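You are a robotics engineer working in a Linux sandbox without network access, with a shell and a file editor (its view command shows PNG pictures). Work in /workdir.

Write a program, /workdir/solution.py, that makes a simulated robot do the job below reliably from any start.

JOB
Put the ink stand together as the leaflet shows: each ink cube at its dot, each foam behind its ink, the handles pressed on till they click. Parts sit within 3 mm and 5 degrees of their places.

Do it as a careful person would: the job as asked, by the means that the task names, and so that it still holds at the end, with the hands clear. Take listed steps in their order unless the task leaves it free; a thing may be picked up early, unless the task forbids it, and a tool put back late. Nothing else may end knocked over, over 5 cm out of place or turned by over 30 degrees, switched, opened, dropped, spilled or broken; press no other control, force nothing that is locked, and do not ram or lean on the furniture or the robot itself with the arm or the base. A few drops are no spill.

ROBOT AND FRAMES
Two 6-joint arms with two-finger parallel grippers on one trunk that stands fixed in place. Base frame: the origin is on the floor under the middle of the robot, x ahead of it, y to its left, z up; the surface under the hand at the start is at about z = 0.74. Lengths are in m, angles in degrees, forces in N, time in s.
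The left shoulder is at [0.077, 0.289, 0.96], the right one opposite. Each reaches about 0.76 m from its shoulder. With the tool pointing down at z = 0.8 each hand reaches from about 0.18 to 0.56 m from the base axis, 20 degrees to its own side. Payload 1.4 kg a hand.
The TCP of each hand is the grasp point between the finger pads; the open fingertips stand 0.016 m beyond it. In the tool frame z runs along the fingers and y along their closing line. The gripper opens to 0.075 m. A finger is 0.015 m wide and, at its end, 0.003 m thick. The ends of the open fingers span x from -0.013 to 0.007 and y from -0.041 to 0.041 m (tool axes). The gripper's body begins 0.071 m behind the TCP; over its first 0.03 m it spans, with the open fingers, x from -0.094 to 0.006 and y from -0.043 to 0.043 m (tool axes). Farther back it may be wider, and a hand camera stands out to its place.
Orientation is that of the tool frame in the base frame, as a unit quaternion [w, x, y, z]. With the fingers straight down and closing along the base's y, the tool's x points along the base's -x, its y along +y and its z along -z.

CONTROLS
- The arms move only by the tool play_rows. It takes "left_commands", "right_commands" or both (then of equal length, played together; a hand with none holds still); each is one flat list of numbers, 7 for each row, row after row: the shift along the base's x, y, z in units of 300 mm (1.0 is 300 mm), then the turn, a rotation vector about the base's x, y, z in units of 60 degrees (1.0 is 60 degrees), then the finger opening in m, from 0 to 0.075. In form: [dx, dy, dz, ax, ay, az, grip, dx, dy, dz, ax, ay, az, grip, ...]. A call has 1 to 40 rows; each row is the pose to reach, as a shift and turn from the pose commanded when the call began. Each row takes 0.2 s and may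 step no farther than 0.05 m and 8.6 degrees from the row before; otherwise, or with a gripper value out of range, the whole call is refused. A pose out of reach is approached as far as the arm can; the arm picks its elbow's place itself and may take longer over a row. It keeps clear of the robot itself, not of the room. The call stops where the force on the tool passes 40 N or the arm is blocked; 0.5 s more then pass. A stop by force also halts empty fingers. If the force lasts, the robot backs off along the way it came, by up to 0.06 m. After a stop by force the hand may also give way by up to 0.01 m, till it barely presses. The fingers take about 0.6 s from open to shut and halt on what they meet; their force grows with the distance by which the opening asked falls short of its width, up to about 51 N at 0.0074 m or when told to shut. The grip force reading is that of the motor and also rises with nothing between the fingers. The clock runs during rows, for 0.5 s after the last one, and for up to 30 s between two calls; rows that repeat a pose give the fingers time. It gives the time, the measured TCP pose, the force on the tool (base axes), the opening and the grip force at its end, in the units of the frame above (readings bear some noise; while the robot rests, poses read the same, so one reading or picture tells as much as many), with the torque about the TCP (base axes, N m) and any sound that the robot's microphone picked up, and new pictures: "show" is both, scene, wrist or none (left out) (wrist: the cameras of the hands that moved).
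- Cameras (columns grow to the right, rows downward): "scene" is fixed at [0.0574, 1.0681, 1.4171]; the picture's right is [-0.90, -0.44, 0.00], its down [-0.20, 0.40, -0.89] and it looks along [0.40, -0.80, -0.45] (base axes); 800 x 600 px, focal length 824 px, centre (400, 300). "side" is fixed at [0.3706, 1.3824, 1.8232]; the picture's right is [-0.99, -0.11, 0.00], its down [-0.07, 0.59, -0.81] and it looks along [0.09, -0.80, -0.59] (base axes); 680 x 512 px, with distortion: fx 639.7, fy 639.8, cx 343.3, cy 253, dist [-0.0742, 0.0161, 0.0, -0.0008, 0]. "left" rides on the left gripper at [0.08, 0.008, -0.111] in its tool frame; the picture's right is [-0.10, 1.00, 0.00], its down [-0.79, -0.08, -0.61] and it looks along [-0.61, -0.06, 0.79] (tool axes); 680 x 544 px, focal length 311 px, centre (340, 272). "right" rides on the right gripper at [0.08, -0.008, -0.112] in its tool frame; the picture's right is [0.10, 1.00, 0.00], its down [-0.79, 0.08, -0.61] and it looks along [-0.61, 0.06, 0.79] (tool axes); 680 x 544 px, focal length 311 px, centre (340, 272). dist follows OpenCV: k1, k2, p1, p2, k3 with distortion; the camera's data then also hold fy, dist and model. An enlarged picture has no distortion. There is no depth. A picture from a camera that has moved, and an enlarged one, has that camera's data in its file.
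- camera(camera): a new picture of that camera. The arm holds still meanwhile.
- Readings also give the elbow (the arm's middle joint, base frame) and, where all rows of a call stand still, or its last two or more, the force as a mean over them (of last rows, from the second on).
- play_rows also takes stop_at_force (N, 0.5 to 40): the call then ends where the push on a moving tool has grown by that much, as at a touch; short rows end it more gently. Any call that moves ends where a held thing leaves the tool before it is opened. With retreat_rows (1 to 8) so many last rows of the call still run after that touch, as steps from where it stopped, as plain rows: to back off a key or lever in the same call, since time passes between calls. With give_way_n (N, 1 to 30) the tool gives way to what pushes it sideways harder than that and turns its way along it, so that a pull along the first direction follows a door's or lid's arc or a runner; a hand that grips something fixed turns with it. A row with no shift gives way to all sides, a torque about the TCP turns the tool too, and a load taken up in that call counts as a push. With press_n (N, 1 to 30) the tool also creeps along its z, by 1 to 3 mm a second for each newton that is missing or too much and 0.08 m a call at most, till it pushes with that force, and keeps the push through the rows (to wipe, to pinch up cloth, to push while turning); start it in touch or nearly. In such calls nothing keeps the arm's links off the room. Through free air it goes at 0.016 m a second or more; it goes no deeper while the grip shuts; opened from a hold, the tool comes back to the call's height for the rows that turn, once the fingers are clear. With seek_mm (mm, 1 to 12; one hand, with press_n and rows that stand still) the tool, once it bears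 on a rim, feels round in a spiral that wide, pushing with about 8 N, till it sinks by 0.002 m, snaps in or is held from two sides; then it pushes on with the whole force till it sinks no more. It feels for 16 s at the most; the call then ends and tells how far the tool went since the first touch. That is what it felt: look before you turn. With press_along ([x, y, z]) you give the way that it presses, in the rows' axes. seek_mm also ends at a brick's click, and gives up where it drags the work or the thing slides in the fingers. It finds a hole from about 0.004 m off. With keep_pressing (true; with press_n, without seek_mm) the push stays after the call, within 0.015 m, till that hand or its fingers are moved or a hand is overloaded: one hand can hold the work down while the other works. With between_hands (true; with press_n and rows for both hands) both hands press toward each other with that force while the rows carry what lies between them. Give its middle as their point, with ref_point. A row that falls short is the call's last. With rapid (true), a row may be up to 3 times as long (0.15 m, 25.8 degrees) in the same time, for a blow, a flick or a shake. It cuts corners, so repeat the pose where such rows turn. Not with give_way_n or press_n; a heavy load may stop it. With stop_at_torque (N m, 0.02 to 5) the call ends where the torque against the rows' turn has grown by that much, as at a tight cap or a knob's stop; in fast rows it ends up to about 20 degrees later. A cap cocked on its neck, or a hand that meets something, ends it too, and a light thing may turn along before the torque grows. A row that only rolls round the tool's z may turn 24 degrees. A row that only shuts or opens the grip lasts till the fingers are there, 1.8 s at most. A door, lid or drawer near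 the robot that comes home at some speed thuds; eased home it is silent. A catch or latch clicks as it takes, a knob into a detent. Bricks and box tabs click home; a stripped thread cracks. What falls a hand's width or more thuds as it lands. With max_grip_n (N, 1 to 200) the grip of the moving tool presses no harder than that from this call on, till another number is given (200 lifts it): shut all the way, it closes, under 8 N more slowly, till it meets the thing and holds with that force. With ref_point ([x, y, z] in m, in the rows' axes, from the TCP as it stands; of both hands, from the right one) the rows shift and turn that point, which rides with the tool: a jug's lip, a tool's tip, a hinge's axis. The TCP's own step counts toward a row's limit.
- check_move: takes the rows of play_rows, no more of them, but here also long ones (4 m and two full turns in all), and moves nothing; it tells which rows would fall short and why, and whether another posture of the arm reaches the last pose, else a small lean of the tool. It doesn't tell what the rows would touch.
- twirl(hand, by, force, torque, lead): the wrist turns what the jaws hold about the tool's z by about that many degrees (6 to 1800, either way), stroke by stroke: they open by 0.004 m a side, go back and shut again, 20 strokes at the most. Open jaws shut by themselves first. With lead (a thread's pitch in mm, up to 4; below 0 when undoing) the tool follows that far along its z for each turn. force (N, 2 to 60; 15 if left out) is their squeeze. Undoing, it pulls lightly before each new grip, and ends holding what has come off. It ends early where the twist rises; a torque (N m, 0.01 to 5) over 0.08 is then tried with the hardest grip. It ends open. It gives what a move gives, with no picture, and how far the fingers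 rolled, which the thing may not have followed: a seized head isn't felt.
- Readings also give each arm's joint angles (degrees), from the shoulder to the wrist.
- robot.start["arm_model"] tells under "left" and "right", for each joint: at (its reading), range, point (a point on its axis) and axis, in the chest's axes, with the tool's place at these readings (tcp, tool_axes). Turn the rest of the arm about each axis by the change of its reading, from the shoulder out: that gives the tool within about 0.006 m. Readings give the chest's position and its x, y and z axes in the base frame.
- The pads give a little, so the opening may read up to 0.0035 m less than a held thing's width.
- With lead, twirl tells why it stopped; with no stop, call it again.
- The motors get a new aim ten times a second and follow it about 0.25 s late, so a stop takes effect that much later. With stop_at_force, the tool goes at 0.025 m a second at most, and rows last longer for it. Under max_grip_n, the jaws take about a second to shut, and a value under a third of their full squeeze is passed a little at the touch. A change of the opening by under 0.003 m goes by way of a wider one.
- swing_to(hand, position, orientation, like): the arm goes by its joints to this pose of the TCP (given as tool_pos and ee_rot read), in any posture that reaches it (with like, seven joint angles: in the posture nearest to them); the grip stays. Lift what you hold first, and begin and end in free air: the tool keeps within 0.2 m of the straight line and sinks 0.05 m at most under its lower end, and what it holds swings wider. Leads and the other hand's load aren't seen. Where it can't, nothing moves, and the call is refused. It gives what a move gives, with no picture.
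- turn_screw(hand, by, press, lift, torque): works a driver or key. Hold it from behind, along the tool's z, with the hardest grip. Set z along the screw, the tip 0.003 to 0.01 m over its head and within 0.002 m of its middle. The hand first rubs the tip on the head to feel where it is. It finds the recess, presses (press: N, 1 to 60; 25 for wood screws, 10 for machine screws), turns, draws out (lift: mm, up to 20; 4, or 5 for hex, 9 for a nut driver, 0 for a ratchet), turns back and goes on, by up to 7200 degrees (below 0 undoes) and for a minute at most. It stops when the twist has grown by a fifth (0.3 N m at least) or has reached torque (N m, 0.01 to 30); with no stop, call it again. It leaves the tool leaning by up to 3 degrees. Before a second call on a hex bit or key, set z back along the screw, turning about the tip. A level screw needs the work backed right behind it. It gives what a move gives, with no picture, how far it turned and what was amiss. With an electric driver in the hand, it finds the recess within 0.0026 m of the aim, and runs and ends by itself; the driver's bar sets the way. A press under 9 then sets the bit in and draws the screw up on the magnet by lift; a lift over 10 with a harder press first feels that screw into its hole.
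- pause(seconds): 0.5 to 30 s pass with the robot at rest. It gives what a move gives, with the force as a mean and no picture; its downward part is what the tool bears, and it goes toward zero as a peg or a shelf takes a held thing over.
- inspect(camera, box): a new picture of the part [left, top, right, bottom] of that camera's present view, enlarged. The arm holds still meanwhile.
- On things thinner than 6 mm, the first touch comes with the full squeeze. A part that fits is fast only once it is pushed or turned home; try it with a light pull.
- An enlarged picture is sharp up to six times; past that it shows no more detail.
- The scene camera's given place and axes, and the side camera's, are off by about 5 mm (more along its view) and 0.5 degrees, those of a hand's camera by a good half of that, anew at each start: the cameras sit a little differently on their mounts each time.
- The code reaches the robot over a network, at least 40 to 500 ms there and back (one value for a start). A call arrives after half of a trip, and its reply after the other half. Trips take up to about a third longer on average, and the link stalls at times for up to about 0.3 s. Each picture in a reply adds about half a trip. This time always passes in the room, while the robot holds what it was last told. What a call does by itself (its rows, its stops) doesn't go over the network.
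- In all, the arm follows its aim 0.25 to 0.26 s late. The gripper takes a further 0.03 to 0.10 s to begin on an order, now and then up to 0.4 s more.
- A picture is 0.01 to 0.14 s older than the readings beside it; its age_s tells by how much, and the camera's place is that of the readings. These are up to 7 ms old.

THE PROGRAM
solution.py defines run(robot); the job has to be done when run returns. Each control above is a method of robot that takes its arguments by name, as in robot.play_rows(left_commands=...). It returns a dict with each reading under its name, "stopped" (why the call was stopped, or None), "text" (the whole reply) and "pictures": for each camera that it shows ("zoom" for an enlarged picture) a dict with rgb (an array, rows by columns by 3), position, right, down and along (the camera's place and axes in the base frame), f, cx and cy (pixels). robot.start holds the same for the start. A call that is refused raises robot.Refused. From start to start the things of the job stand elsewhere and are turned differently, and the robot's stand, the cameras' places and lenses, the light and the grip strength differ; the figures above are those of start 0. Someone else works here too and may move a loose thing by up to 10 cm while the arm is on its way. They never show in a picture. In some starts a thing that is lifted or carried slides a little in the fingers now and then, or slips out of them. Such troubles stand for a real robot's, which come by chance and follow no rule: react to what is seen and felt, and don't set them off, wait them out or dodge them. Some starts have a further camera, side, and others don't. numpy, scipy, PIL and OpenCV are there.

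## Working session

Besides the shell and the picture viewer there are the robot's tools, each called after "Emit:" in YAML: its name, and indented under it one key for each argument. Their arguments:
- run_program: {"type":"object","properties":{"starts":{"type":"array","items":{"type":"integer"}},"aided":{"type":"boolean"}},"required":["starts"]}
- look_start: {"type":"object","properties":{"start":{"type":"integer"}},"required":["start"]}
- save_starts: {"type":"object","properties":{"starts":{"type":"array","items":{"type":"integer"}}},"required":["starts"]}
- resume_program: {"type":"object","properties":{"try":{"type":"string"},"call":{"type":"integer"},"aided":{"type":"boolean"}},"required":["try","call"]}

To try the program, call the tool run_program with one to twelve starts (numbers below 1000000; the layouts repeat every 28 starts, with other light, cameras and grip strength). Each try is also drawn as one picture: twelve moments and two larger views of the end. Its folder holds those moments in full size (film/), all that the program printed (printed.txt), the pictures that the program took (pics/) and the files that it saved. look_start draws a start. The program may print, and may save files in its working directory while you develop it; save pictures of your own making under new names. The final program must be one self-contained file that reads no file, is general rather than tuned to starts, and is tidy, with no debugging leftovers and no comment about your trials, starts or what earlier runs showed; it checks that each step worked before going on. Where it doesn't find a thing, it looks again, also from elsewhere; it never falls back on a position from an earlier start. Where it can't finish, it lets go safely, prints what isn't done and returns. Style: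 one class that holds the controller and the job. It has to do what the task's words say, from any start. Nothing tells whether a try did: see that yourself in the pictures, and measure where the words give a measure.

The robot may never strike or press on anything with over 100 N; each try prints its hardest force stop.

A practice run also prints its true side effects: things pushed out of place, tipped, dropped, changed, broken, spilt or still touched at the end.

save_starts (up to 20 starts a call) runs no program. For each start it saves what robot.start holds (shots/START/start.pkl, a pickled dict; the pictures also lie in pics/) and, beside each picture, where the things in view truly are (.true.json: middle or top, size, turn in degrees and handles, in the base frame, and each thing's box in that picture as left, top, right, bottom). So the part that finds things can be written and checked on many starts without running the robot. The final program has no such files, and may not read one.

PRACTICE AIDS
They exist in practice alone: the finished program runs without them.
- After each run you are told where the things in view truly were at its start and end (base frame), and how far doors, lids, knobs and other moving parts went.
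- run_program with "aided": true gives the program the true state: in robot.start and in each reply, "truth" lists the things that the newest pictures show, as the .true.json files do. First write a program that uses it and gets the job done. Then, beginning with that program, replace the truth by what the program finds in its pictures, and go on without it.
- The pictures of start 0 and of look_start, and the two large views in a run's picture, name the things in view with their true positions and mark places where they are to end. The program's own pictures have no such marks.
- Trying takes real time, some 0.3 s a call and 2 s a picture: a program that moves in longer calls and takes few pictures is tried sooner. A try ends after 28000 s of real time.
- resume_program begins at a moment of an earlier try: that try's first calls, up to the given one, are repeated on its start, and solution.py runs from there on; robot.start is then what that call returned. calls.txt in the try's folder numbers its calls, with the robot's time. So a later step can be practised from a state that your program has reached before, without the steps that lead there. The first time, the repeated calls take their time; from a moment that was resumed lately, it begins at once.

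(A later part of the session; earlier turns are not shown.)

```bash
cd /workdir/dev; sed -n 1,430p job.py
```

```text
from model import *


# ---------------------------------------------------------------- the job

ROW_UNITS = np.r_[[0.3] * 3, [np.radians(60)] * 3]
# How far a thing may have moved from one picture to the next.
LEVEL = spread((0.6, 0.6, 0.01), (0.01, 0.01, 0.8))
ASKEW = spread(0.8, 1.5)
IN_HAND = spread((1.0, 0.4, 1.0), (0.7, 2.0, 0.7))
MODEL_NOISE = spread(0.8, 0.15)
MOST_SAG = spread(7, 1.5)
SEATED = spread((2.4, 2.4, 2), (4, 4, 8))
# Points to look at, from the middle of the base (m).
VIEWPOINTS = [(0.03, -0.16), (0.03, 0.16), (0.08, -0.24), (0.05, 0.24), (-0.06, -0.22), (-0.06, 0.22),
              (-0.1, 0), (0.1, 0)]
# A camera judges distance least well, so further tries at a seat are shifted along its view (mm).
NUDGES = (0, 0, 1.5, -1.5, 0, 3, -3)
SQUASHED = 0.975
STOP_COST = 2.5
MOST_TRIES = 12


class Trouble(Exception):
    """A step has not worked out."""


class InkStandJob:
    """Drives the two arms and puts the ink stand together."""

    def __init__(self, robot):
        self.robot = robot
        self.state = dict(robot.start)
        self.arms = [self.make_arm(hand) for hand in ("right", "left")]
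        self.busy, self.in_work, self.clicks = self.arms[0], None, 0
        self.table, self.plinth = (body(kind, frame(TABLE * Z)) for kind in ("table", "plinth"))
        self.base = self.board = None
        self.fixtures, self.parts, self.dots = [], [], [None] * len(ROW)

    # ------------------------------------------------------------ where the hands are

    def make_arm(self, hand):
        arm = arm_geometry(self.state["arm_model"][hand], np.array(self.state["chest position"]))
        arm.hand, arm.held, arm.sightings, arm.sag, arm.calibrated = hand, None, [], np.zeros(6), False
        arm.aim, arm.grip = self.reading(arm), min(self.opening(arm), OPEN)
        arm.mount = inv(arm.aim) @ make_view(self.state["pictures"][hand]).told
        arm.causes, arm.doubt = np.zeros(24), np.eye(24)
        return arm

    def call(self, control, **arguments):
        try:
            reply = getattr(self.robot, control)(**arguments)
        except self.robot.Refused as refusal:
            raise Trouble(f"{control} was refused: {refusal}") from refusal
        self.state.update(reply)
        if re.search(r"heard:.*(snap|click)", reply["text"]):
            self.take_in_click()
        return reply

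    def reading(self, arm):
        pose = frame(self.state[f"{arm.hand}_tool_pos"])
        pose[:3, :3] = Rotation.from_quat(np.roll(self.state[f"{arm.hand}_ee_rot"], -1)).as_matrix()
        return pose

    def opening(self, arm):
        return self.state[f"{arm.hand}_opening"]

    def error_at(self, arm, read):
        """How far the tool truly lies from where it is read, as learnt from the pictures so far."""
        error = error_terms(arm, read) @ arm.causes
        if arm.sightings:
            last = arm.sightings[-1]
            error += (last.error - last.terms @ arm.causes) * np.exp(-(distance(read, last.read) / 0.1) ** 2)
        return error

    def doubt_at(self, arm, read):
        terms = error_terms(arm, read)
        return np.sqrt(np.diag(terms @ arm.doubt @ terms.T) + MODEL_NOISE ** 2)

    def learn(self, arm, read, tool, covariance):
        arm.sightings = [s for s in arm.sightings if distance(s.read, read) > 0.02]
        arm.sightings.append(Record(read=read, error=gap(read, tool), terms=error_terms(arm, read),
                                    weight=1 / (np.diag(covariance) + MODEL_NOISE ** 2)))
        arm.doubt = np.linalg.inv(np.eye(24) + sum(s.terms.T * s.weight @ s.terms for s in arm.sightings))
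        arm.causes = arm.doubt @ sum(s.terms.T @ (s.weight * s.error) for s in arm.sightings)

    def true_for(self, arm, read):
        return moved(read, self.error_at(arm, read))

    def read_for(self, arm, tool, rounds=3):
        read = tool
        for _ in range(rounds):
            read = moved(tool, -self.error_at(arm, read))
        return read

    def tool(self, arm):
        return self.true_for(arm, self.reading(arm))

    # ------------------------------------------------------------ moving

    def play(self, arm, aims, **options):
        """Send the arm through these commanded poses."""
        for first in range(0, len(aims), 40):
            chunk = aims[first:first + 40]
            rows = [np.r_[gap(arm.aim, aim) / ROW_UNITS, arm.grip] for aim in chunk]
            reply = self.call("play_rows", **{f"{arm.hand}_commands": np.ravel(rows).tolist()}, **options)
            arm.aim = chunk[-1]
            if reply["stopped"] or "out of reach" in reply["text"]:
                arm.aim = self.reading(arm)
                raise Trouble(f"the {arm.hand} arm was stopped: {reply['stopped'] or 'out of reach'}")

    def set_grip(self, arm, opening, **options):
        arm.grip = float(np.clip(opening, 0, OPEN))
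        self.play(arm, [arm.aim], **options)

    def note_sag(self, arm, share):
        """Learn how far the hand trails its command; more than MOST_SAG means that it rests on something."""
        arm.sag = np.clip(arm.sag + share * (gap(self.reading(arm), arm.aim) - arm.sag), -MOST_SAG, MOST_SAG)

    def reachable(self, arm, tool):
        return self.true_for(arm, within_reach(arm, self.read_for(arm, tool), 3.0))

    def move(self, arm, tool, pace=0.02):
        """Go straight to a pose that is near."""
        aim = moved(self.read_for(arm, tool), arm.sag)
        self.play(arm, straight(arm.aim, aim, pace) + [aim])

    def rise(self, arm, height):
        self.move(arm, self.reachable(arm, shifted(self.tool(arm), height * MM * Z)), 0.012)

    def come_down(self, arm, tool, points, tolerance, tries):
        """Lower the hand to a pose, again and again till the soft joints bring some points down true."""
        clicks = self.clicks
        for attempt in range(tries):
            aim = moved(self.read_for(arm, tool), arm.sag)
            above = shifted(aim, 9 * MM * Z)
            self.play(arm, straight(arm.aim, above, 0.015) + straight(above, aim, 0.005) + [aim])
            self.note_sag(arm, 0.8 if attempt == 0 else 0.5)
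            miss = (apply(tool, points) - apply(self.tool(arm), points)) * (1, 1, 0.3)
            if self.clicks > clicks or np.abs(miss).max() < tolerance * MM * (1 + 0.15 * attempt):
                return

    def push(self, arm, free, beyond):
        """Go down by so many mm, and then bear down by so many more without sliding off sideways."""
        low = shifted(arm.aim, -free * MM * Z)
        aim = moved(low, -beyond * MM * yielding(arm, low, arm.held.grasp[:3, 3]))
        self.play(arm, straight(arm.aim, low, 0.005) + straight(low, aim, 0.005) + [aim])

    def hand_solids(self, tool, opening, load=None):
        pieces = [*gripper(tool, opening), Record(shape=HAND_CAMERA, pose=tool)]
        return placed_solids(pieces + ([at_pose(load, tool @ load.grasp)] if load else []))

    def things(self, *left_out):
        """All that is known to be in the room."""
        return [item for item in self.fixtures + self.parts
                if not item.lost and all(item is not other for other in left_out)]

    def obstacles(self, *left_out):
        return placed_solids([self.table, self.plinth, *self.things(*left_out)])

    def travel(self, arm, goal):
        """Go to a pose by the lowest way that clears everything."""
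        obstacles, opening = self.obstacles(arm.held), max(arm.grip, self.opening(arm))

        def room(read):
            return clearance(self.hand_solids(self.true_for(arm, read), opening, arm.held), obstacles)

        start, end = arm.aim, moved(self.read_for(arm, goal), arm.sag)
        if posture(arm, end).margin < 0:
            raise Trouble(f"the {arm.hand} arm can't reach its goal")
        wanted = min(14 * MM, room(start) - 2 * MM, room(end) - 2 * MM)
        for height in min(start[2, 3], end[2, 3]) + np.arange(0, 0.24, 0.02):
            up, over = (within_reach(arm, shifted(pose, (height - pose[2, 3]) * Z)) if height > pose[2, 3] else pose
                        for pose in (start, end))
            across = swung(arm, up, over)
            if all(room(pose) > wanted for pose in across):
                break
        self.play(arm, straight(start, up) + across + straight(over, end, 0.02) + [end])
        self.note_sag(arm, 0.5)

    def park(self, arm):
        aside = pointing((0.27, 1.1 * arm.foot[1], 0.95))
        if distance(arm.aim, aside) > 0.04:
            self.travel(arm, self.true_for(arm, aside))

    def turn_to(self, arm):
        """Let this arm work, with the other one out of its way."""
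        for other in self.arms:
            if other is not arm:
                self.park(other)
        self.busy = arm

    # ------------------------------------------------------------ seeing

    def pictures(self, arm, spots=()):
        """The hand camera's picture, and an enlarged one of each spot (a point and a radius)."""
        views = [make_view(self.call("camera", camera=arm.hand)["pictures"][arm.hand])]
        camera, size = self.tool(arm) @ arm.mount, np.array(views[0].rgb.shape[1::-1])
        for point, radius in spots:
            half = size * np.clip(radius * views[0].f / np.linalg.norm(point - camera[:3, 3]) / size[1], 0.1, 0.3)
            centre = np.clip(project(views[0], camera, point), half, size - half)
            box = [int(round(value)) for value in (*(centre - half), *(centre + half))]
            views.append(make_view(self.call("inspect", camera=arm.hand, box=box)["pictures"]["zoom"]))
        return views

    def calibrate(self, arm):
        """Find how the camera sits on the hand, from where the open fingers show."""
        views = self.pictures(arm, [(self.tool(arm)[:3, 3], 42 * MM)])
        fingers = [Record(**{**vars(finger), "rides": False}) for finger in gripper(np.eye(4), self.opening(arm))[:2]]
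        starts = [np.r_[shift, 0, 0, 0] * MM for shift in [(0, 0, 0), *(3 * np.eye(3)), *(-3 * np.eye(3))]]
        fits = [fit(views, arm.mount, fingers, [], [may_move(None, arm.mount, spread(5, 0.1), start)], (8, 5, 3, 2))
                for start in starts]
        best = max(fits, key=lambda result: result.support.min())
        if best.support.min() > 0.55:
            arm.mount, arm.calibrated, arm.sightings = best.camera, True, []

    def find_camera(self, arm, view, things, hand):
        """Where the hand truly is, as a step from where it is thought to be."""
        tool, doubt = self.tool(arm), self.doubt_at(arm, self.reading(arm))
        camera, axes = tool @ arm.mount, frame(tool[:3, 3])

        def refined(guess, reaches):
            loose = may_move(None, axes, doubt, gap(tool, guess @ inv(arm.mount)))
            result = fit([view], camera, things, hand, [loose], reaches)
            return np.sum(result.support * result.seen) / max(result.seen.sum(), 40), loose.step

        found = [refined(camera, (6, 4, 3, 2))]
        if found[0][0] < 0.7:
            swing = np.clip(3 * np.degrees(doubt[3:].max()), 2.4, 9.6)
            shifts = (-24, -12, 0, 12, 24) if doubt[:3].max() > 8 * MM else (-5, 0, 5)
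            guesses = rough_cameras(view, camera, visible_lines(camera, things, hand), swing, shifts, 4)
            found += [refined(guess, (8, 5, 3, 2)) for guess in guesses]
        support, step = max(found, key=lambda entry: entry[0])
        if support < 0.5:
            raise Trouble(f"the {arm.hand} camera doesn't show the stand")
        return step

    def look(self, arm, spots=()):
        """Take a picture, and bring the places of the hand and of all in view up to date."""
        views = self.pictures(arm, spots)
        read, tool, load = self.reading(arm), self.tool(arm), arm.held
        for part in self.parts:
            if part.placed and part.kind != "bar":
                part.pose = place_of(part.seat) @ part.play

        def hand_at(pose):
            if load:
                load.pose = pose @ load.grasp
            return gripper(pose, self.opening(arm))

        step = self.find_camera(arm, views[0], self.things(load), hand_at(tool) + [load] * bool(load))
        sight = Record(views=views, camera=moved(tool, step) @ arm.mount, hand=hand_at(moved(tool, step)))
        self.follow_parts(arm, sight)
        hand, things = hand_at(tool), self.things()
        loose = [may_move(None, frame(tool[:3, 3]), self.doubt_at(arm, read), step)]
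        for index, item in enumerate(things):
            if item.doubt is not None:
                axes = tool @ frame(PAD) if item is load else frame(item.pose[:3, 3])
                loose.append(may_move(index, axes, item.doubt))
        result = fit(views, tool @ arm.mount, things, hand, loose, (3, 2, 2))
        tool = result.camera @ inv(arm.mount)
        self.learn(arm, read, tool, result.covariance[:6, :6])
        sight.camera, sight.hand = result.camera, hand_at(tool)
        for item, pose, seen, support in zip(things, result.poses, result.seen, result.support):
            item.seen, item.support, item.shown = seen, support, seen > 8 and support > 0.5
            if item.shown and item.doubt is not None:
                item.pose = unspun(item, pose)
        if load:
            load.grasp = inv(tool) @ load.pose
        return sight

    def follow_parts(self, arm, sight):
        """Search the picture for the loose parts that aren't where they were thought to be."""
        things, still = self.things(), may_move(None, sight.camera, spread(0.01, 0.01))
        check = fit(sight.views[:1], sight.camera, things, sight.hand, [still], (2,))
        for item, seen, support in zip(things, check.seen, check.support):
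            near = np.linalg.norm((item.pose - sight.camera)[:3, 3]) < 0.33
            if item is arm.held:
                self.follow_load(sight, item, sight.camera @ inv(arm.mount))
            elif item.kind in PARTS and not item.placed and near and seen > 12 and support < 0.6:
                self.follow_resting(sight, item, seen, support)

    def refits(self, sight, part, starts, seeds, shifts, deviation):
        """Fits of a part to the pictures: from some poses, and from the likeliest shifts of some seed poses."""
        others = sight.hand + self.things(part)
        guesses = likely_poses(sight.views[0], sight.camera, part, others, seeds, shifts, 3, 4)
        return [fit_body(sight.views, sight.camera, at_pose(part, pose), others, deviation)
                for pose in [*starts, *guesses]]

    def follow_load(self, sight, part, tool):
        """A held part can slide along the pads, most likely downward, and turn between them."""
        pivot, down = tool @ frame(PAD), unit(tool[2, 1] * tool[:3, 1] - Z)
        starts = [shifted(part.pose, drop * MM * down) for drop in np.arange(0, 13, 2)]
        seeds = [pivot @ frame(pitch=pitch) @ inv(pivot) @ part.pose for pitch in range(-32, 33, 4)]
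        fits = self.refits(sight, part, starts, seeds, grid(tool[:3, 0], tool[:3, 2], 14 * MM, MM), spread(1.2, 2.5))

        def worth(result):
            slide = gap(pivot, unspun(part, result.pose) @ inv(part.pose) @ pivot)
            slide[2] *= 0.3 if slide[2] < 0 else 1
            return result.merit - np.sum((slide / spread(2.5, 6)) ** 2)

        best = max(fits, key=worth)
        if best.support > 0.55 and (fits[0].support < 0.55 or worth(best) > worth(fits[0]) + 3
                                    or distance(fits[0].pose, part.pose) > 2 * MM):
            part.pose = unspun(part, best.pose)
            part.grasp = inv(tool) @ part.pose

    def follow_resting(self, sight, part, seen, support):
        """A resting part can be pushed; one that has just left the hand can also lie askew."""
        seeds, shifts = [swivelled(part, yaw=yaw) for yaw in (-8, 0, 8)], grid(X, Y, 12 * MM, MM)
        fits = self.refits(sight, part, [part.pose], seeds, shifts, spread((3, 3, 0.01), (0.01, 0.01, 5)))
        best, doubt = max(fits, key=lambda result: result.merit), part.doubt
        if best.support < 0.6 and part.unsettled:
            seeds = [shifted(swivelled(part, pitch=pitch, roll=roll), lift * MM * Z)
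                     for lift in (2, 6) for pitch in (-14, 0, 14) for roll in (-14, 0, 14)]
            askew = max(self.refits(sight, part, [part.pose], seeds, shifts, spread(3, 6)), key=lambda result: result.merit)
            if askew.support > best.support + 0.15:
                best, doubt = askew, ASKEW
        if best.support > max(0.55, support + 0.1) and best.merit > merit_of(support, seen) + 3:
            part.pose, part.doubt = unspun(part, best.pose), doubt
        elif support < 0.35 and seen > 20:
            part.lost, part.shown = True, False
            self.find_again(part, self.lying_level(sight, part.kind, PARTS[part.kind].rests[:1], [part.pose]))

    def floor_under(self, point, solids):
        """The height of the topmost of some level solids at a place."""
        return max([TABLE] + [piece.high[2] for piece in solids
                              if np.all(piece.normals @ (*point[:2], piece.high[2] - 2 * MM) + piece.levels < 0)])

    def floors(self, part=None):
        """The solids on which a part can lie."""
        return placed_solids([item for item in self.things(part) if item.kind in ("board", "base", "stops", "bar")])

    def colour_of(self, sight, item):
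        others = [*sight.hand, *self.things(item), body(item.kind, item.pose, -MM)]
        return colour_at(sight.views[0], sight.camera, apply(item.pose, PARTS[item.kind].skin), others)

    def confirmed(self, sight, kind, guesses, doubt=LEVEL, least=0.68):
        """The parts of a kind that show at guessed poses and aren't known yet, the surest first."""
        others, found, kept = sight.hand + self.things(), [], []
        freedom = spread((5, 5, 0.01), (0.01, 0.01, 8)) if doubt is LEVEL else spread(8, 12)
        for pose in guesses:
            result = pull_in(sight.views, sight.camera, body(kind, pose), others, freedom)
            item = body(kind, result.pose)
            item.colour, item.merit, item.doubt = self.colour_of(sight, item), result.merit, doubt
            if result.support > least and result.seen > 12 and is_inky(item.colour) == (kind in INKED):
                found.append(item)
        for item in sorted(found, key=lambda entry: -entry.merit):
            known = [other for other in self.things() if other.kind in PARTS and other.kind != "bar"] + kept
            if clearance(placed_solids([item]), placed_solids(known)) > -3 * MM:
                kept.append(item)
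        return kept

    def guesses(self, sight, kind, ways, centre, radius):
        """The likeliest poses in a picture for a part that lies in one of some ways, near a place."""
        view, floors, found = sight.views[0], self.floors(), []
        cells = np.r_[centre[:2], BASE_TOP] + grid(X, Y, radius, 0.05)
        pixels = project(view, sight.camera, cells)
        near = np.linalg.norm(cells - sight.camera[:3, 3], axis=1) < 0.45
        cells = cells[near & np.all((pixels > -20) & (pixels < np.array(view.rgb.shape[1::-1]) + 20), 1)]
        for way in ways:
            yaws = yaw_of(self.board.pose) + yaws_for(kind, way, 5 if kind == "bar" else 15)
            seeds = [frame((x, y, self.floor_under((x, y), floors)), yaw) @ way
                     for x, y, _ in cells if 0.2 < x < 0.78 for yaw in yaws]
            found += likely_poses(view, sight.camera, body(kind, way), sight.hand, seeds,
                                  grid(X, Y, 26 * MM, 2 * MM), 3, 18 if len(ways) < 4 else 4)
        return found

    def landings(self, sight, kind, guesses):
        """Guessed poses, moved along the line of sight on to each floor that could bear them."""
        floors, landed = [*placed_solids([self.table]), *self.floors()], []
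        for pose, height in itertools.product(guesses, {round(piece.high[2], 4) for piece in floors}):
            item = body(kind, pose)
            way = middle_of(item) - sight.camera[:3, 3]
            pose = shifted(pose, way * (height - lowest_of(item)) / min(way[2], -0.01))
            if -4 * MM < clearance(placed_solids([body(kind, pose)]), floors) < 0.1 * MM:
                landed.append(pose)
        return landed

    def lying_level(self, sight, kind, ways, known=()):
        guesses = self.guesses(sight, kind, ways, self.board.pose[:3, 3], 0.5)
        return self.confirmed(sight, kind, [*known, *self.landings(sight, kind, [*known, *guesses])])

    def lying_askew(self, sight, kind, centre):
        roll = 0.35 if kind == "bar" else 1
        tips = [{}] + [{axis: angle * share} for axis, share in (("pitch", 1), ("roll", roll)) for angle in (-36, -18, 18, 36)]
        ways = [resting(kind, frame(**tip) @ rest) for rest in PARTS[kind].rests for tip in tips]
        return self.confirmed(sight, kind, self.guesses(sight, kind, ways, centre, 0.05), ASKEW, 0.72)

    def find_again(self, part, found):
        """Take the first of some finds that has its colour to be a lost part."""
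        for item in found:
            if part.kind not in INKED or abs(hue_of(item.colour) - hue_of(part.colour)) < 22:
                part.pose, part.doubt, part.lost, part.shown = item.pose, item.doubt, False, True
                return

    def look_from_afar(self, point, reach, arm=None, spots=()):
        """Look at a point from so far off, with the fingers open and out of the way."""
        arm = arm or min(self.arms, key=lambda candidate: np.linalg.norm(candidate.foot - point))
        self.turn_to(arm)
        back = frame(-reach * frame(pitch=-16)[:3, 2] - arm.mount[:3, 3])
        options = [pointing(point, 0, lean) @ back for lean in range(14, 50, 3)]
        arm.grip = OPEN
        self.travel(arm, max(options, key=lambda tool: min(posture(arm, self.read_for(arm, tool)).margin, 8)))
        if not arm.calibrated:
            self.calibrate(arm)
        return self.look(arm, spots)

    def search_for(self, part):
        """Look for a part where it was last seen, then from elsewhere."""
        last = np.r_[middle_of(part)[:2], BASE_TOP]
        elsewhere = sorted((apply(self.board.pose, (x, y, 0)) for x, y in VIEWPOINTS),
                           key=lambda point: np.linalg.norm(point - last))
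        seats = [place_of(other.seat) for other in self.of_kind(part.kind) if other.seat]
        for number, point in enumerate([last, *elsewhere]):
            with suppress(Trouble):
                sight = self.look_from_afar(point, 0.25, spots=[(last, 70 * MM)])
                part.lost = not part.shown
                if part.lost:
                    self.find_again(part, self.lying_level(sight, part.kind, PARTS[part.kind].rests, [part.pose, *seats]))
                if part.lost and number < 3:
                    self.find_again(part, self.lying_askew(sight, part.kind, last))
                if not part.lost:
                    return
        part.tries += 3
        raise Trouble(f"the {part.kind} wasn't found")

    # ------------------------------------------------------------ finding the kit

    def add(self, item, doubt):
```

```bash
cd /workdir/dev; sed -n 431,860p job.py
```

```text
        item.doubt, item.lost, item.shown, item.unsettled = doubt, False, True, False
        item.placed, item.seat, item.grasp, item.tries, item.tried = False, None, np.eye(4), 0, []
        (self.parts if item.kind in PARTS else self.fixtures).append(item)
        return item

    def of_kind(self, kind):
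        return [part for part in self.parts if part.kind == kind]

    def find_stand(self):
        """Find the base on its board, in the fixed camera's picture or else in a hand's."""
        kit = Record(shape=joined(SHAPES["base"], SHAPES["board"]), blind=0, rides=False)
        seeds = [frame((x, y, BASE_TOP), yaw) for x in (0.42, 0.58) for y in (-0.24, -0.08, 0.08, 0.24)
                 for yaw in range(-36, 37, 4)]
        hands = [piece for arm in self.arms for piece in gripper(self.reading(arm), self.opening(arm))]
        for camera in ("scene", "scene", "right", "left"):
            view = make_view(self.call("camera", camera=camera)["pictures"][camera])
            others = [] if camera == "scene" else hands
            for pose in likely_poses(view, view.told, kit, others, seeds, grid(X, Y, 0.08, 0.006), 5, 4, 160):
                result = fit_body([view], view.told, at_pose(kit, pose), others,
                                  spread((20, 20, 5), (0.7, 0.7, 4)), (8, 5, 3, 2))
                if result.support > 0.6:
                    return frame((*result.pose[:2, 3], BASE_TOP), yaw_of(result.pose))
        raise Trouble("the base wasn't found")

    def take_stock(self, sight, anywhere):
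        """Note the parts and the dots that a picture shows; parts with a holder are sought there first."""
        for kind, count in COUNTS.items():
            homes = [self.board.pose @ frame(np.array(home) * MM) for home in HOMES.get(kind, [])]
            found = self.confirmed(sight, kind, homes, least=0.4)
            if (anywhere or not homes) and not found and len(self.of_kind(kind)) < count:
                found = self.lying_level(sight, kind, PARTS[kind].rests[:1])
            for item in found[:count - len(self.of_kind(kind))]:
                self.add(item, LEVEL)
        for index, y in enumerate(ROW):
            points = apply(self.base.pose, rings((3, 0), centre=(DOT_X, y, 0)))
            colour = colour_at(sight.views[0], sight.camera, points, sight.hand)
            if is_inky(colour):
                self.dots[index] = hue_of(colour)

    def survey(self):
        pose = self.find_stand()
        self.board = self.add(body("board", pose, -2 * MM), None)
        self.base = self.add(body("base", pose), spread((0.5, 0.5, 0.01), (0.01, 0.01, 0.2)))
        self.add(body("stops", pose, 0), None)
        for number, (x, y) in enumerate(VIEWPOINTS):
            with suppress(Trouble):
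                again = number >= len(self.arms)
                sight = self.look_from_afar(apply(pose, (x, y, 0)), 0.27 if again else 0.32, self.arms[int(y > 0)])
                self.take_stock(sight, again)
            if number and len(self.parts) == sum(COUNTS.values()) and None not in self.dots:
                return
        raise Trouble("not all parts and dots were found")

    def by_colour(self, kind):
        """The parts of a kind in the order of the dots that they belong to."""
        parts = sorted(self.of_kind(kind), key=lambda part: hue_of(part.colour))
        return [parts[rank] for rank in np.argsort(np.argsort(self.dots))]

    def assign_seats(self):
        """Give the parts their seats, and put them in the order of the work."""
        cubes, foams, bar = self.by_colour("cube"), self.by_colour("foam"), self.of_kind("bar")[0]
        uprights, handles = (sorted(self.of_kind(kind), key=lambda part: part.pose[1, 3])
                             for kind in ("upright", "handle"))
        for y, cube, foam in zip(ROW, cubes, foams):
            cube.seat = seat_on(self.base, (POCKET_X, y, 0), POCKET_DEPTH)
            foam.seat = seat_on(bar, (0, y, BAR_HEIGHT), WELL_DEPTH)
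        for y, upright in zip(SIDES, uprights):
            upright.seat = seat_on(self.base, (SLOT_X, y, 0), TENON)
        bar.seat = seat_on(self.base, (SLOT_X, 0, SHOULDER), TENON)
        self.parts = [*cubes, *uprights, bar, *foams[::-1], *handles[::-1]]

    # ------------------------------------------------------------ planning

    def effort(self, arm, tool):
        """What it costs the arm to work at a pose; infinite where it can't."""
        lean = 180 - tilt_of(tool)
        if lean > 62 or tool[1, 1] < -0.3 or posture(arm, tool).margin < -12:
            return np.inf
        read = self.read_for(arm, tool, 1)
        margin = min(posture(arm, shifted(read, lift * Z)).margin for lift in (0, 0.025))
        if margin < 2:
            return np.inf
        return max(0, 12 - margin) ** 2 / 50 + max(0, lean - 40) ** 2 / 25 + 0.3 * tool[0, 1] ** 2

    def bad_luck(self, part, arm, tool):
        """A hold that has been tried on a part before is less likely to work."""
        return sum(other is arm and distance(tool, tried) < 0.02 for other, tried in part.tried) ** 2 / 2

    def crowding(self, tool, opening, obstacles):
        room = clearance(self.hand_solids(tool, opening * MM), obstacles, 6 * MM)
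        return np.inf if room < 0.5 * MM else (6 * MM - room) / (3 * MM)

    def holds(self, part, pose):
        """Tool poses that take hold of a part at a pose, each with its width and its cost."""
        facts, floors, bar = PARTS[part.kind], self.floors(part), part.kind == "bar"
        for turn, spot in itertools.product(facts.alike, facts.grips):
            closing, point = (pose @ turn @ spot.pose)[:3, 1::2].T
            if abs(closing[2]) > 0.72 or closing[1] < -0.3 or point[2] < apply(pose, facts.middle)[2] - 8 * MM:
                continue
            yaw, slope = np.degrees([np.arctan2(-closing[0], closing[1]), np.arcsin(closing[2])])
            lowest = max(point[2] - 6 * MM, self.floor_under(point, floors) + 3 * MM)
            for lean, roll in itertools.product(range(-40, 56, 5), range(-12, 13, 3) if bar else [0]):
                tool = frame(yaw=yaw, roll=slope + roll) @ pointing((0, 0, 0), 0, lean)
                position = np.r_[(point - apply(tool, PAD))[:2], lowest - fingertips(tool, spot.width)[:, 2].min()]
                cost = (lean / (15 if bar or lean < 0 else 25)) ** 2 + (roll / 8) ** 2 + (slope / 20) ** 2 + spot.cost
                yield Record(tool=shifted(tool, position), width=spot.width, cost=cost)

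    def picks(self, part, pose):
        """The holds that a hand can reach and has room for, the easiest first."""
        around, picks = self.obstacles(part), []
        for hold, arm in itertools.product(self.holds(part, pose), self.arms):
            cost = hold.cost + self.effort(arm, hold.tool) + self.bad_luck(part, arm, hold.tool)
            if cost < np.inf:
                extra, opening = min((self.crowding(hold.tool, hold.width + 2 * room, around) + (9 - room) / 4,
                                      hold.width + 2 * room) for room in (9, 4))
                picks.append(Record(arm=arm, tool=hold.tool, width=hold.width, opening=opening * MM, cost=cost + extra))
        return sorted(picks, key=lambda pick: pick.cost)

    def plan(self, part, pose, picks, seat):
        """The easiest way for one hand to take a part from a pose to a seat."""
        around, beside = self.obstacles(part), placed_solids(self.things(part, seat.on, *self.fixtures))
        best = Record(cost=np.inf)
        for pick, turn in itertools.product(picks, PARTS[part.kind].alike):
            if pick.cost >= best.cost:
                break
            grasp = inv(pick.tool) @ pose @ turn
            end = placing(part, seat, grasp)
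            cost = pick.cost + self.effort(pick.arm, end)
            if cost < best.cost:
                cost += self.crowding(end, pick.width + 12, beside)
            if cost < best.cost and self.crowding(shifted(end, 5 * MM * Z), pick.width + 12, around) < np.inf:
                best = Record(**{**vars(pick), "cost": cost}, seat=seat, pose=pose @ turn, grasp=grasp)
        return best

    def stages(self, part, tipped):
        """Free places on the table that both hands reach; a tipped part may also be laid down there."""
        rests = PARTS[part.kind].rests
        ways = [frame(yaw=yaw) @ rest for rest in rests for yaw in yaws_for(part.kind, rest, 45)]
        obstacles = placed_solids(self.things(part))
        for way in ways if tipped else ways[:1]:
            places = [frame((x, y, TABLE), yaw_of(self.board.pose)) @ way
                      for x in (0.35, 0.31) for y in (0, 0.07, -0.07, 0.14, -0.14)]
            rooms = [clearance(placed_solids([at_pose(part, place)]), obstacles) for place in places]
            if max(rooms) > 5 * MM:
                yield Record(on=self.board, offset=inv(self.board.pose) @ places[np.argmax(rooms)], sink=0)

    def route(self, part):
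        """The first carry on the easiest way to a part's seat, by stops on the table if need be.

        A part that lies askew can't be gripped exactly enough to go straight to its seat.
        """
        goal, *stops = (Record(end=end, cost=np.inf) for end in (part.seat, *self.stages(part, tilt_of(part.pose) > 45)))
        here, pose = Record(cost=0, first=None), part.pose
        while here is not goal:
            picks = self.picks(part, pose)
            for there in [goal] * bool(here.first or part.doubt is not ASKEW) + stops:
                toll = here.cost + STOP_COST * (there is not goal)
                if toll < min(there.cost, goal.cost):
                    plan = self.plan(part, pose, picks, there.end)
                    if toll + plan.cost < there.cost:
                        there.cost, there.first = toll + plan.cost, here.first or plan
            here = min([goal, *stops], key=lambda stop: stop.cost)
            if here.cost == np.inf:
                part.lost, part.shown = True, False
                raise Trouble(f"no hand can take the {part.kind} where it lies")
            stops, pose = [stop for stop in stops if stop is not here], place_of(here.end)
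        return goal.first

    # ------------------------------------------------------------ handling

    def holds_load(self, arm):
        return arm.held and 0.4 * arm.held.width * MM < self.opening(arm) < (arm.held.width + 5) * MM

    def take(self, part, plan):
        """Pick a part up as planned, and see how it sits in the hand."""
        arm, part.pose = plan.arm, plan.pose
        self.turn_to(arm)
        arm.grip = min(plan.opening, OPEN)

        def hold(height):
            return shifted(part.pose @ inv(plan.grasp), height * MM * Z)

        def look_at_it(spots=()):
            self.look(arm, spots)
            part.lost = not part.shown
            if part.lost or np.any(np.abs(gap(plan.pose, part.pose)) > spread(8, 15)):
                raise Trouble(f"the {part.kind} isn't where it was")

        part.tried.append((arm, hold(0)))
        depth = depth_of(part, hold(0))
        self.travel(arm, self.reachable(arm, hold(depth + 18)))
        look_at_it([(middle_of(part), 45 * MM)])
        self.move(arm, self.reachable(arm, hold(depth + 6)))
        self.move(arm, hold(9))
        look_at_it()
        self.come_down(arm, hold(0), PAD, 1.2, 3)
        self.set_grip(arm, 0, max_grip_n=PARTS[part.kind].squeeze)
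        self.play(arm, [arm.aim] * 2)
        part.grasp = inv(self.tool(arm)) @ part.pose
        part.grasp[1, 3] = plan.grasp[1, 3]
        arm.held, part.rides, part.width = part, True, plan.width
        if part.kind == "foam":
            part.scale, part.shape, part.doubt = SQUASHED, foam_shape(SQUASHED), spread((5, 1, 5), 2)
            self.look_at_load(arm)
        part.doubt = spread((1.0, 0.7, 1.0), (4 if part.kind == "bar" else 1.5, 2.0, 2.0))
        self.rise(arm, 28)
        arm.sag = np.zeros(6)
        self.note_sag(arm, 0.7 if part.kind == "bar" else 0.3)
        self.look_at_load(arm)

    def look_at_load(self, arm, seat=None):
        """Check that the hand holds its part, and look closely at the part or at its seat."""
        part = arm.held
        if not self.holds_load(arm):
            raise Trouble(f"the {part.kind} isn't in the hand")
        former = part.grasp
        self.look(arm, self.spots_on(part, seat) if seat else
                  [(apply(self.tool(arm) @ former, PARTS[part.kind].middle), 45 * MM)])
        if not part.shown:
            raise Trouble(f"the {part.kind} doesn't show in the hand")
        part.doubt = IN_HAND
        if part.kind == "foam":
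            self.allow_for_squash(part, arm.mount[:3, 3], former)

    def spots_on(self, part, seat):
        return [(foot + (seat.sink + 10) * MM * Z, 48 * MM) for foot in apply(place_of(seat), PARTS[part.kind].feet)]

    def allow_for_squash(self, foam, eye, former):
        """A gripped foam looks smaller, which must not be taken for its having moved away from the eye."""
        tool = foam.pose @ inv(foam.grasp)
        now, before = (tool[:3, :3] @ (apply(grasp, PARTS["foam"].middle) - eye) for grasp in (foam.grasp, former))
        scale = np.clip(foam.scale * (before[:2] @ now[:2]) / (now[:2] @ now[:2]), 0.93, 1.01)
        foam.pose = shifted(foam.pose, (scale / foam.scale - 1) * now)
        foam.grasp, foam.scale, foam.shape = inv(tool) @ foam.pose, scale, foam_shape(scale)

    def over(self, arm, seat, height):
        """The tool pose that holds its load so many mm over the mouth of a seat."""
        return shifted(placing(arm.held, seat, arm.held.grasp), (seat.sink + height) * MM * Z)

    def left_to_go(self, part, nudge=0):
        """How far aside of its seat and how far above it a part was last seen, in mm."""
        feet = PARTS[part.kind].feet
        off = (apply(part.pose, feet) - apply(place_of(part.seat), feet) - nudge) / MM
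        return np.linalg.norm(off[:, :2], axis=1).max(), off[:, 2].max()

    def has_entered(self, part):
        """Whether a held part is in its seat; the fingers keep a foam from going far into its well."""
        aside, above = self.left_to_go(part)
        return part.kind != "handle" and (above < part.seat.sink - 2.5 and aside < 4
                                          or part.kind == "foam" and above < 6 and aside < 1.3)

    def slide_in(self, arm, nudge):
        """Lower a part into its hole, and push on if it sticks halfway."""
        part, seat = arm.held, arm.held.seat
        self.come_down(arm, shifted(self.over(arm, seat, 2.5), nudge), apply(part.grasp, PARTS[part.kind].feet), 0.6, 6)
        self.push(arm, seat.sink + 2.5, 3)
        self.look_at_load(arm, seat)
        if 5 < self.left_to_go(part)[1] < seat.sink - 2:
            self.push(arm, 0, 7)
            self.look_at_load(arm, seat)

    def press_on(self, arm, nudge):
        """Set a handle on the middle of its foam and press till it clicks."""
        part = arm.held
        for allowed in (1.2, 1.4, 1.7):
            self.come_down(arm, shifted(self.over(arm, part.seat, 4.5), nudge), part.grasp[:3, 3], 0.6, 5)
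            self.look_at_load(arm, part.seat)
            aside, above = self.left_to_go(part, nudge)
            if part.kind != "handle" or aside < allowed:
                break
        for free in (max(above, 0), 0, 0):
            if part.kind == "handle" and aside < allowed:
                self.push(arm, free, 4)
        self.look_at_load(arm, part.seat)

    def take_in_click(self):
        """The handle in hand has clicked on a foam: from now on the two are one part."""
        handle, self.clicks = self.in_work, self.clicks + 1
        if handle and handle.kind == "handle" and self.of_kind("foam"):
            pose = self.tool(self.busy) @ handle.grasp if handle is self.busy.held else handle.pose
            foam = min(self.of_kind("foam"), key=lambda part: np.linalg.norm(middle_of(part) - pose[:3, 3]))
            self.parts = [part for part in self.parts if part is not foam]
            handle.kind, handle.shape, handle.seat, handle.colour = "dauber", SHAPES["dauber"], foam.seat, foam.colour
            handle.pose, handle.grasp = (each @ frame(-FOAM_HEIGHT * MM * Z) for each in (pose, handle.grasp))

    def insert(self, arm):
        """Bring what the hand holds into its seat, and let go of it there."""
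        part = arm.held
        self.travel(arm, self.reachable(arm, self.over(arm, part.seat, 16)))
        self.look_at_load(arm, part.seat)
        for size in NUDGES:
            self.move(arm, self.over(arm, part.seat, 7), 0.01)
            self.look_at_load(arm, part.seat)
            nudge = size * MM * unit((part.pose - self.tool(arm) @ arm.mount)[:3, 3] * (1, 1, 0))
            if not self.has_entered(part):
                (self.press_on if part.kind == "handle" else self.slide_in)(arm, nudge)
            if self.has_entered(part):
                return self.let_go(arm, part.seat)
        raise Trouble(f"the {part.kind} didn't go into its place")

    def set_down(self, arm, stage):
        """Stand what the hand holds on the table, and let go of it there."""
        self.travel(arm, self.reachable(arm, self.over(arm, stage, 14)))
        with suppress(Trouble):
            self.look_at_load(arm, stage)
        self.come_down(arm, self.over(arm, stage, 3), PAD, 2, 1)
        self.push(arm, 3, 3)
        self.let_go(arm, stage)

    def drop_load(self, arm, pose):
        """Take the hand's part to be no longer held, but at a pose."""
        part, arm.held, arm.sag = arm.held, None, np.zeros(6)
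        part.pose, part.shape, part.doubt = pose, SHAPES[part.kind], LEVEL
        part.rides, part.unsettled, part.shown = False, True, False

    def let_go(self, arm, seat):
        """Ease off, open the fingers, draw back and see where the part has come to rest."""
        part, pose = arm.held, place_of(seat)
        if not seat.sink:
            pose[:2, 3] = (self.tool(arm) @ part.grasp)[:2, 3]
        self.drop_load(arm, pose)
        self.play(arm, straight(arm.aim, self.reading(arm), 0.01))
        self.set_grip(arm, (part.width + 14) * MM, max_grip_n=200)
        self.rise(arm, depth_of(part, self.tool(arm)) + 14)
        self.look(arm, self.spots_on(part, seat))

    def recover(self):
        """Free the hand after some trouble: what it still holds goes on the table."""
        arm, part = self.busy, self.busy.held
        for _ in range(3):
            with suppress(Trouble):
                self.play(arm, [arm.aim] * 4)
                if not self.holds_load(arm):
                    break
                self.rise(arm, 25)
                return self.set_down(arm, self.easiest_stage(arm))
        if arm.held:
            self.drop_load(arm, self.tool(arm) @ part.grasp)
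            part.pose[2, 3] += self.floor_under(middle_of(part), self.floors(part)) - lowest_of(part)
            part.lost = True
        with suppress(Trouble):
            self.set_grip(arm, max(arm.grip, self.opening(arm) + 12 * MM), max_grip_n=200)
            self.rise(arm, 40)

    def easiest_stage(self, arm):
        part, obstacles = arm.held, self.obstacles(arm.held)

        def cost(stage):
            tool = self.over(arm, stage, 5)
            return self.effort(arm, tool) + self.crowding(tool, part.width + 12, obstacles)

        return min((Record(on=stage.on, offset=stage.offset @ turn, sink=0)
                    for stage in self.stages(part, True) for turn in PARTS[part.kind].alike), key=cost)

    # ------------------------------------------------------------ the steps

    def note_if_seated(self, part):
        """Count a part as placed if it was seen in its seat."""
        for turn in PARTS[part.kind].alike if part.shown and part.kind != "handle" else []:
            if np.all(np.abs(gap(place_of(part.seat), part.pose @ turn)) < SEATED):
                part.pose, part.placed, part.unsettled, part.doubt = part.pose @ turn, True, False, LEVEL
                part.play = inv(place_of(part.seat)) @ part.pose
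                return

    def note_missing(self):
        """Parts that the last picture should have shown in their seats, and didn't, must be seen to again."""
        topped = any(part.placed and part.shown and part.kind in ("bar", "foam", "dauber") for part in self.parts)
        for part in self.parts:
            if part.placed and part.seen > 20 and part.support < 0.4 and not (topped and part.kind in HOMES):
                part.placed, part.unsettled = False, True

    def advance(self, part):
        """Carry a part to its seat, or one stop nearer to it."""
        if part.kind == "handle":
            part.seat = seat_on(self.of_kind("foam")[0], (0, 0, FOAM_HEIGHT), 0)
        if part.lost or part.unsettled and not part.shown:
            self.search_for(part)
            self.look(self.busy, [(middle_of(part), 45 * MM)])
            self.note_missing()
        self.note_if_seated(part)
        if part.placed:
            return
        plan = self.route(part)
        self.take(part, plan)
        if plan.seat is part.seat:
            self.insert(plan.arm)
        else:
            self.set_down(plan.arm, plan.seat)
        self.note_if_seated(part)

    def assemble(self):
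        """Work through the leaflet's steps; a part that keeps failing waits for the others of its step."""
        steps = list(PARTS)
        while waiting := [part for part in self.parts if not part.placed]:
            part = self.in_work = min(waiting, key=lambda item: (steps.index(item.kind), item.tries // 4))
            if part.tries >= MOST_TRIES:
                raise Trouble(f"a {part.kind} couldn't be put in its place")
            part.tries += 1
            try:
                self.advance(part)
            except Trouble as trouble:
                print(f"Trying again: {trouble}.")
                self.recover()

    def check_stand(self):
        """Look the whole stand over, and tell whether all is still in place."""
        with suppress(Trouble):
            self.look_from_afar(apply(self.base.pose, (0, 0, 0.04)), 0.24, self.busy)
            self.note_missing()
        return all(part.placed for part in self.parts)

    def run(self):
        try:
            self.survey()
            self.assign_seats()
            self.assemble()
            if not self.check_stand():
                self.assemble()
            print("The ink stand is together.")
        except Trouble as trouble:
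            left = [part.kind for part in self.parts if not part.placed]
            print(f"Not finished: {trouble}. Not in place: {', '.join(left) or 'all parts'}.")
        for arm in sorted(self.arms, key=lambda candidate: candidate is not self.busy):
            with suppress(Trouble):
                self.park(arm)


def run(robot):
    InkStandJob(robot).run()
```

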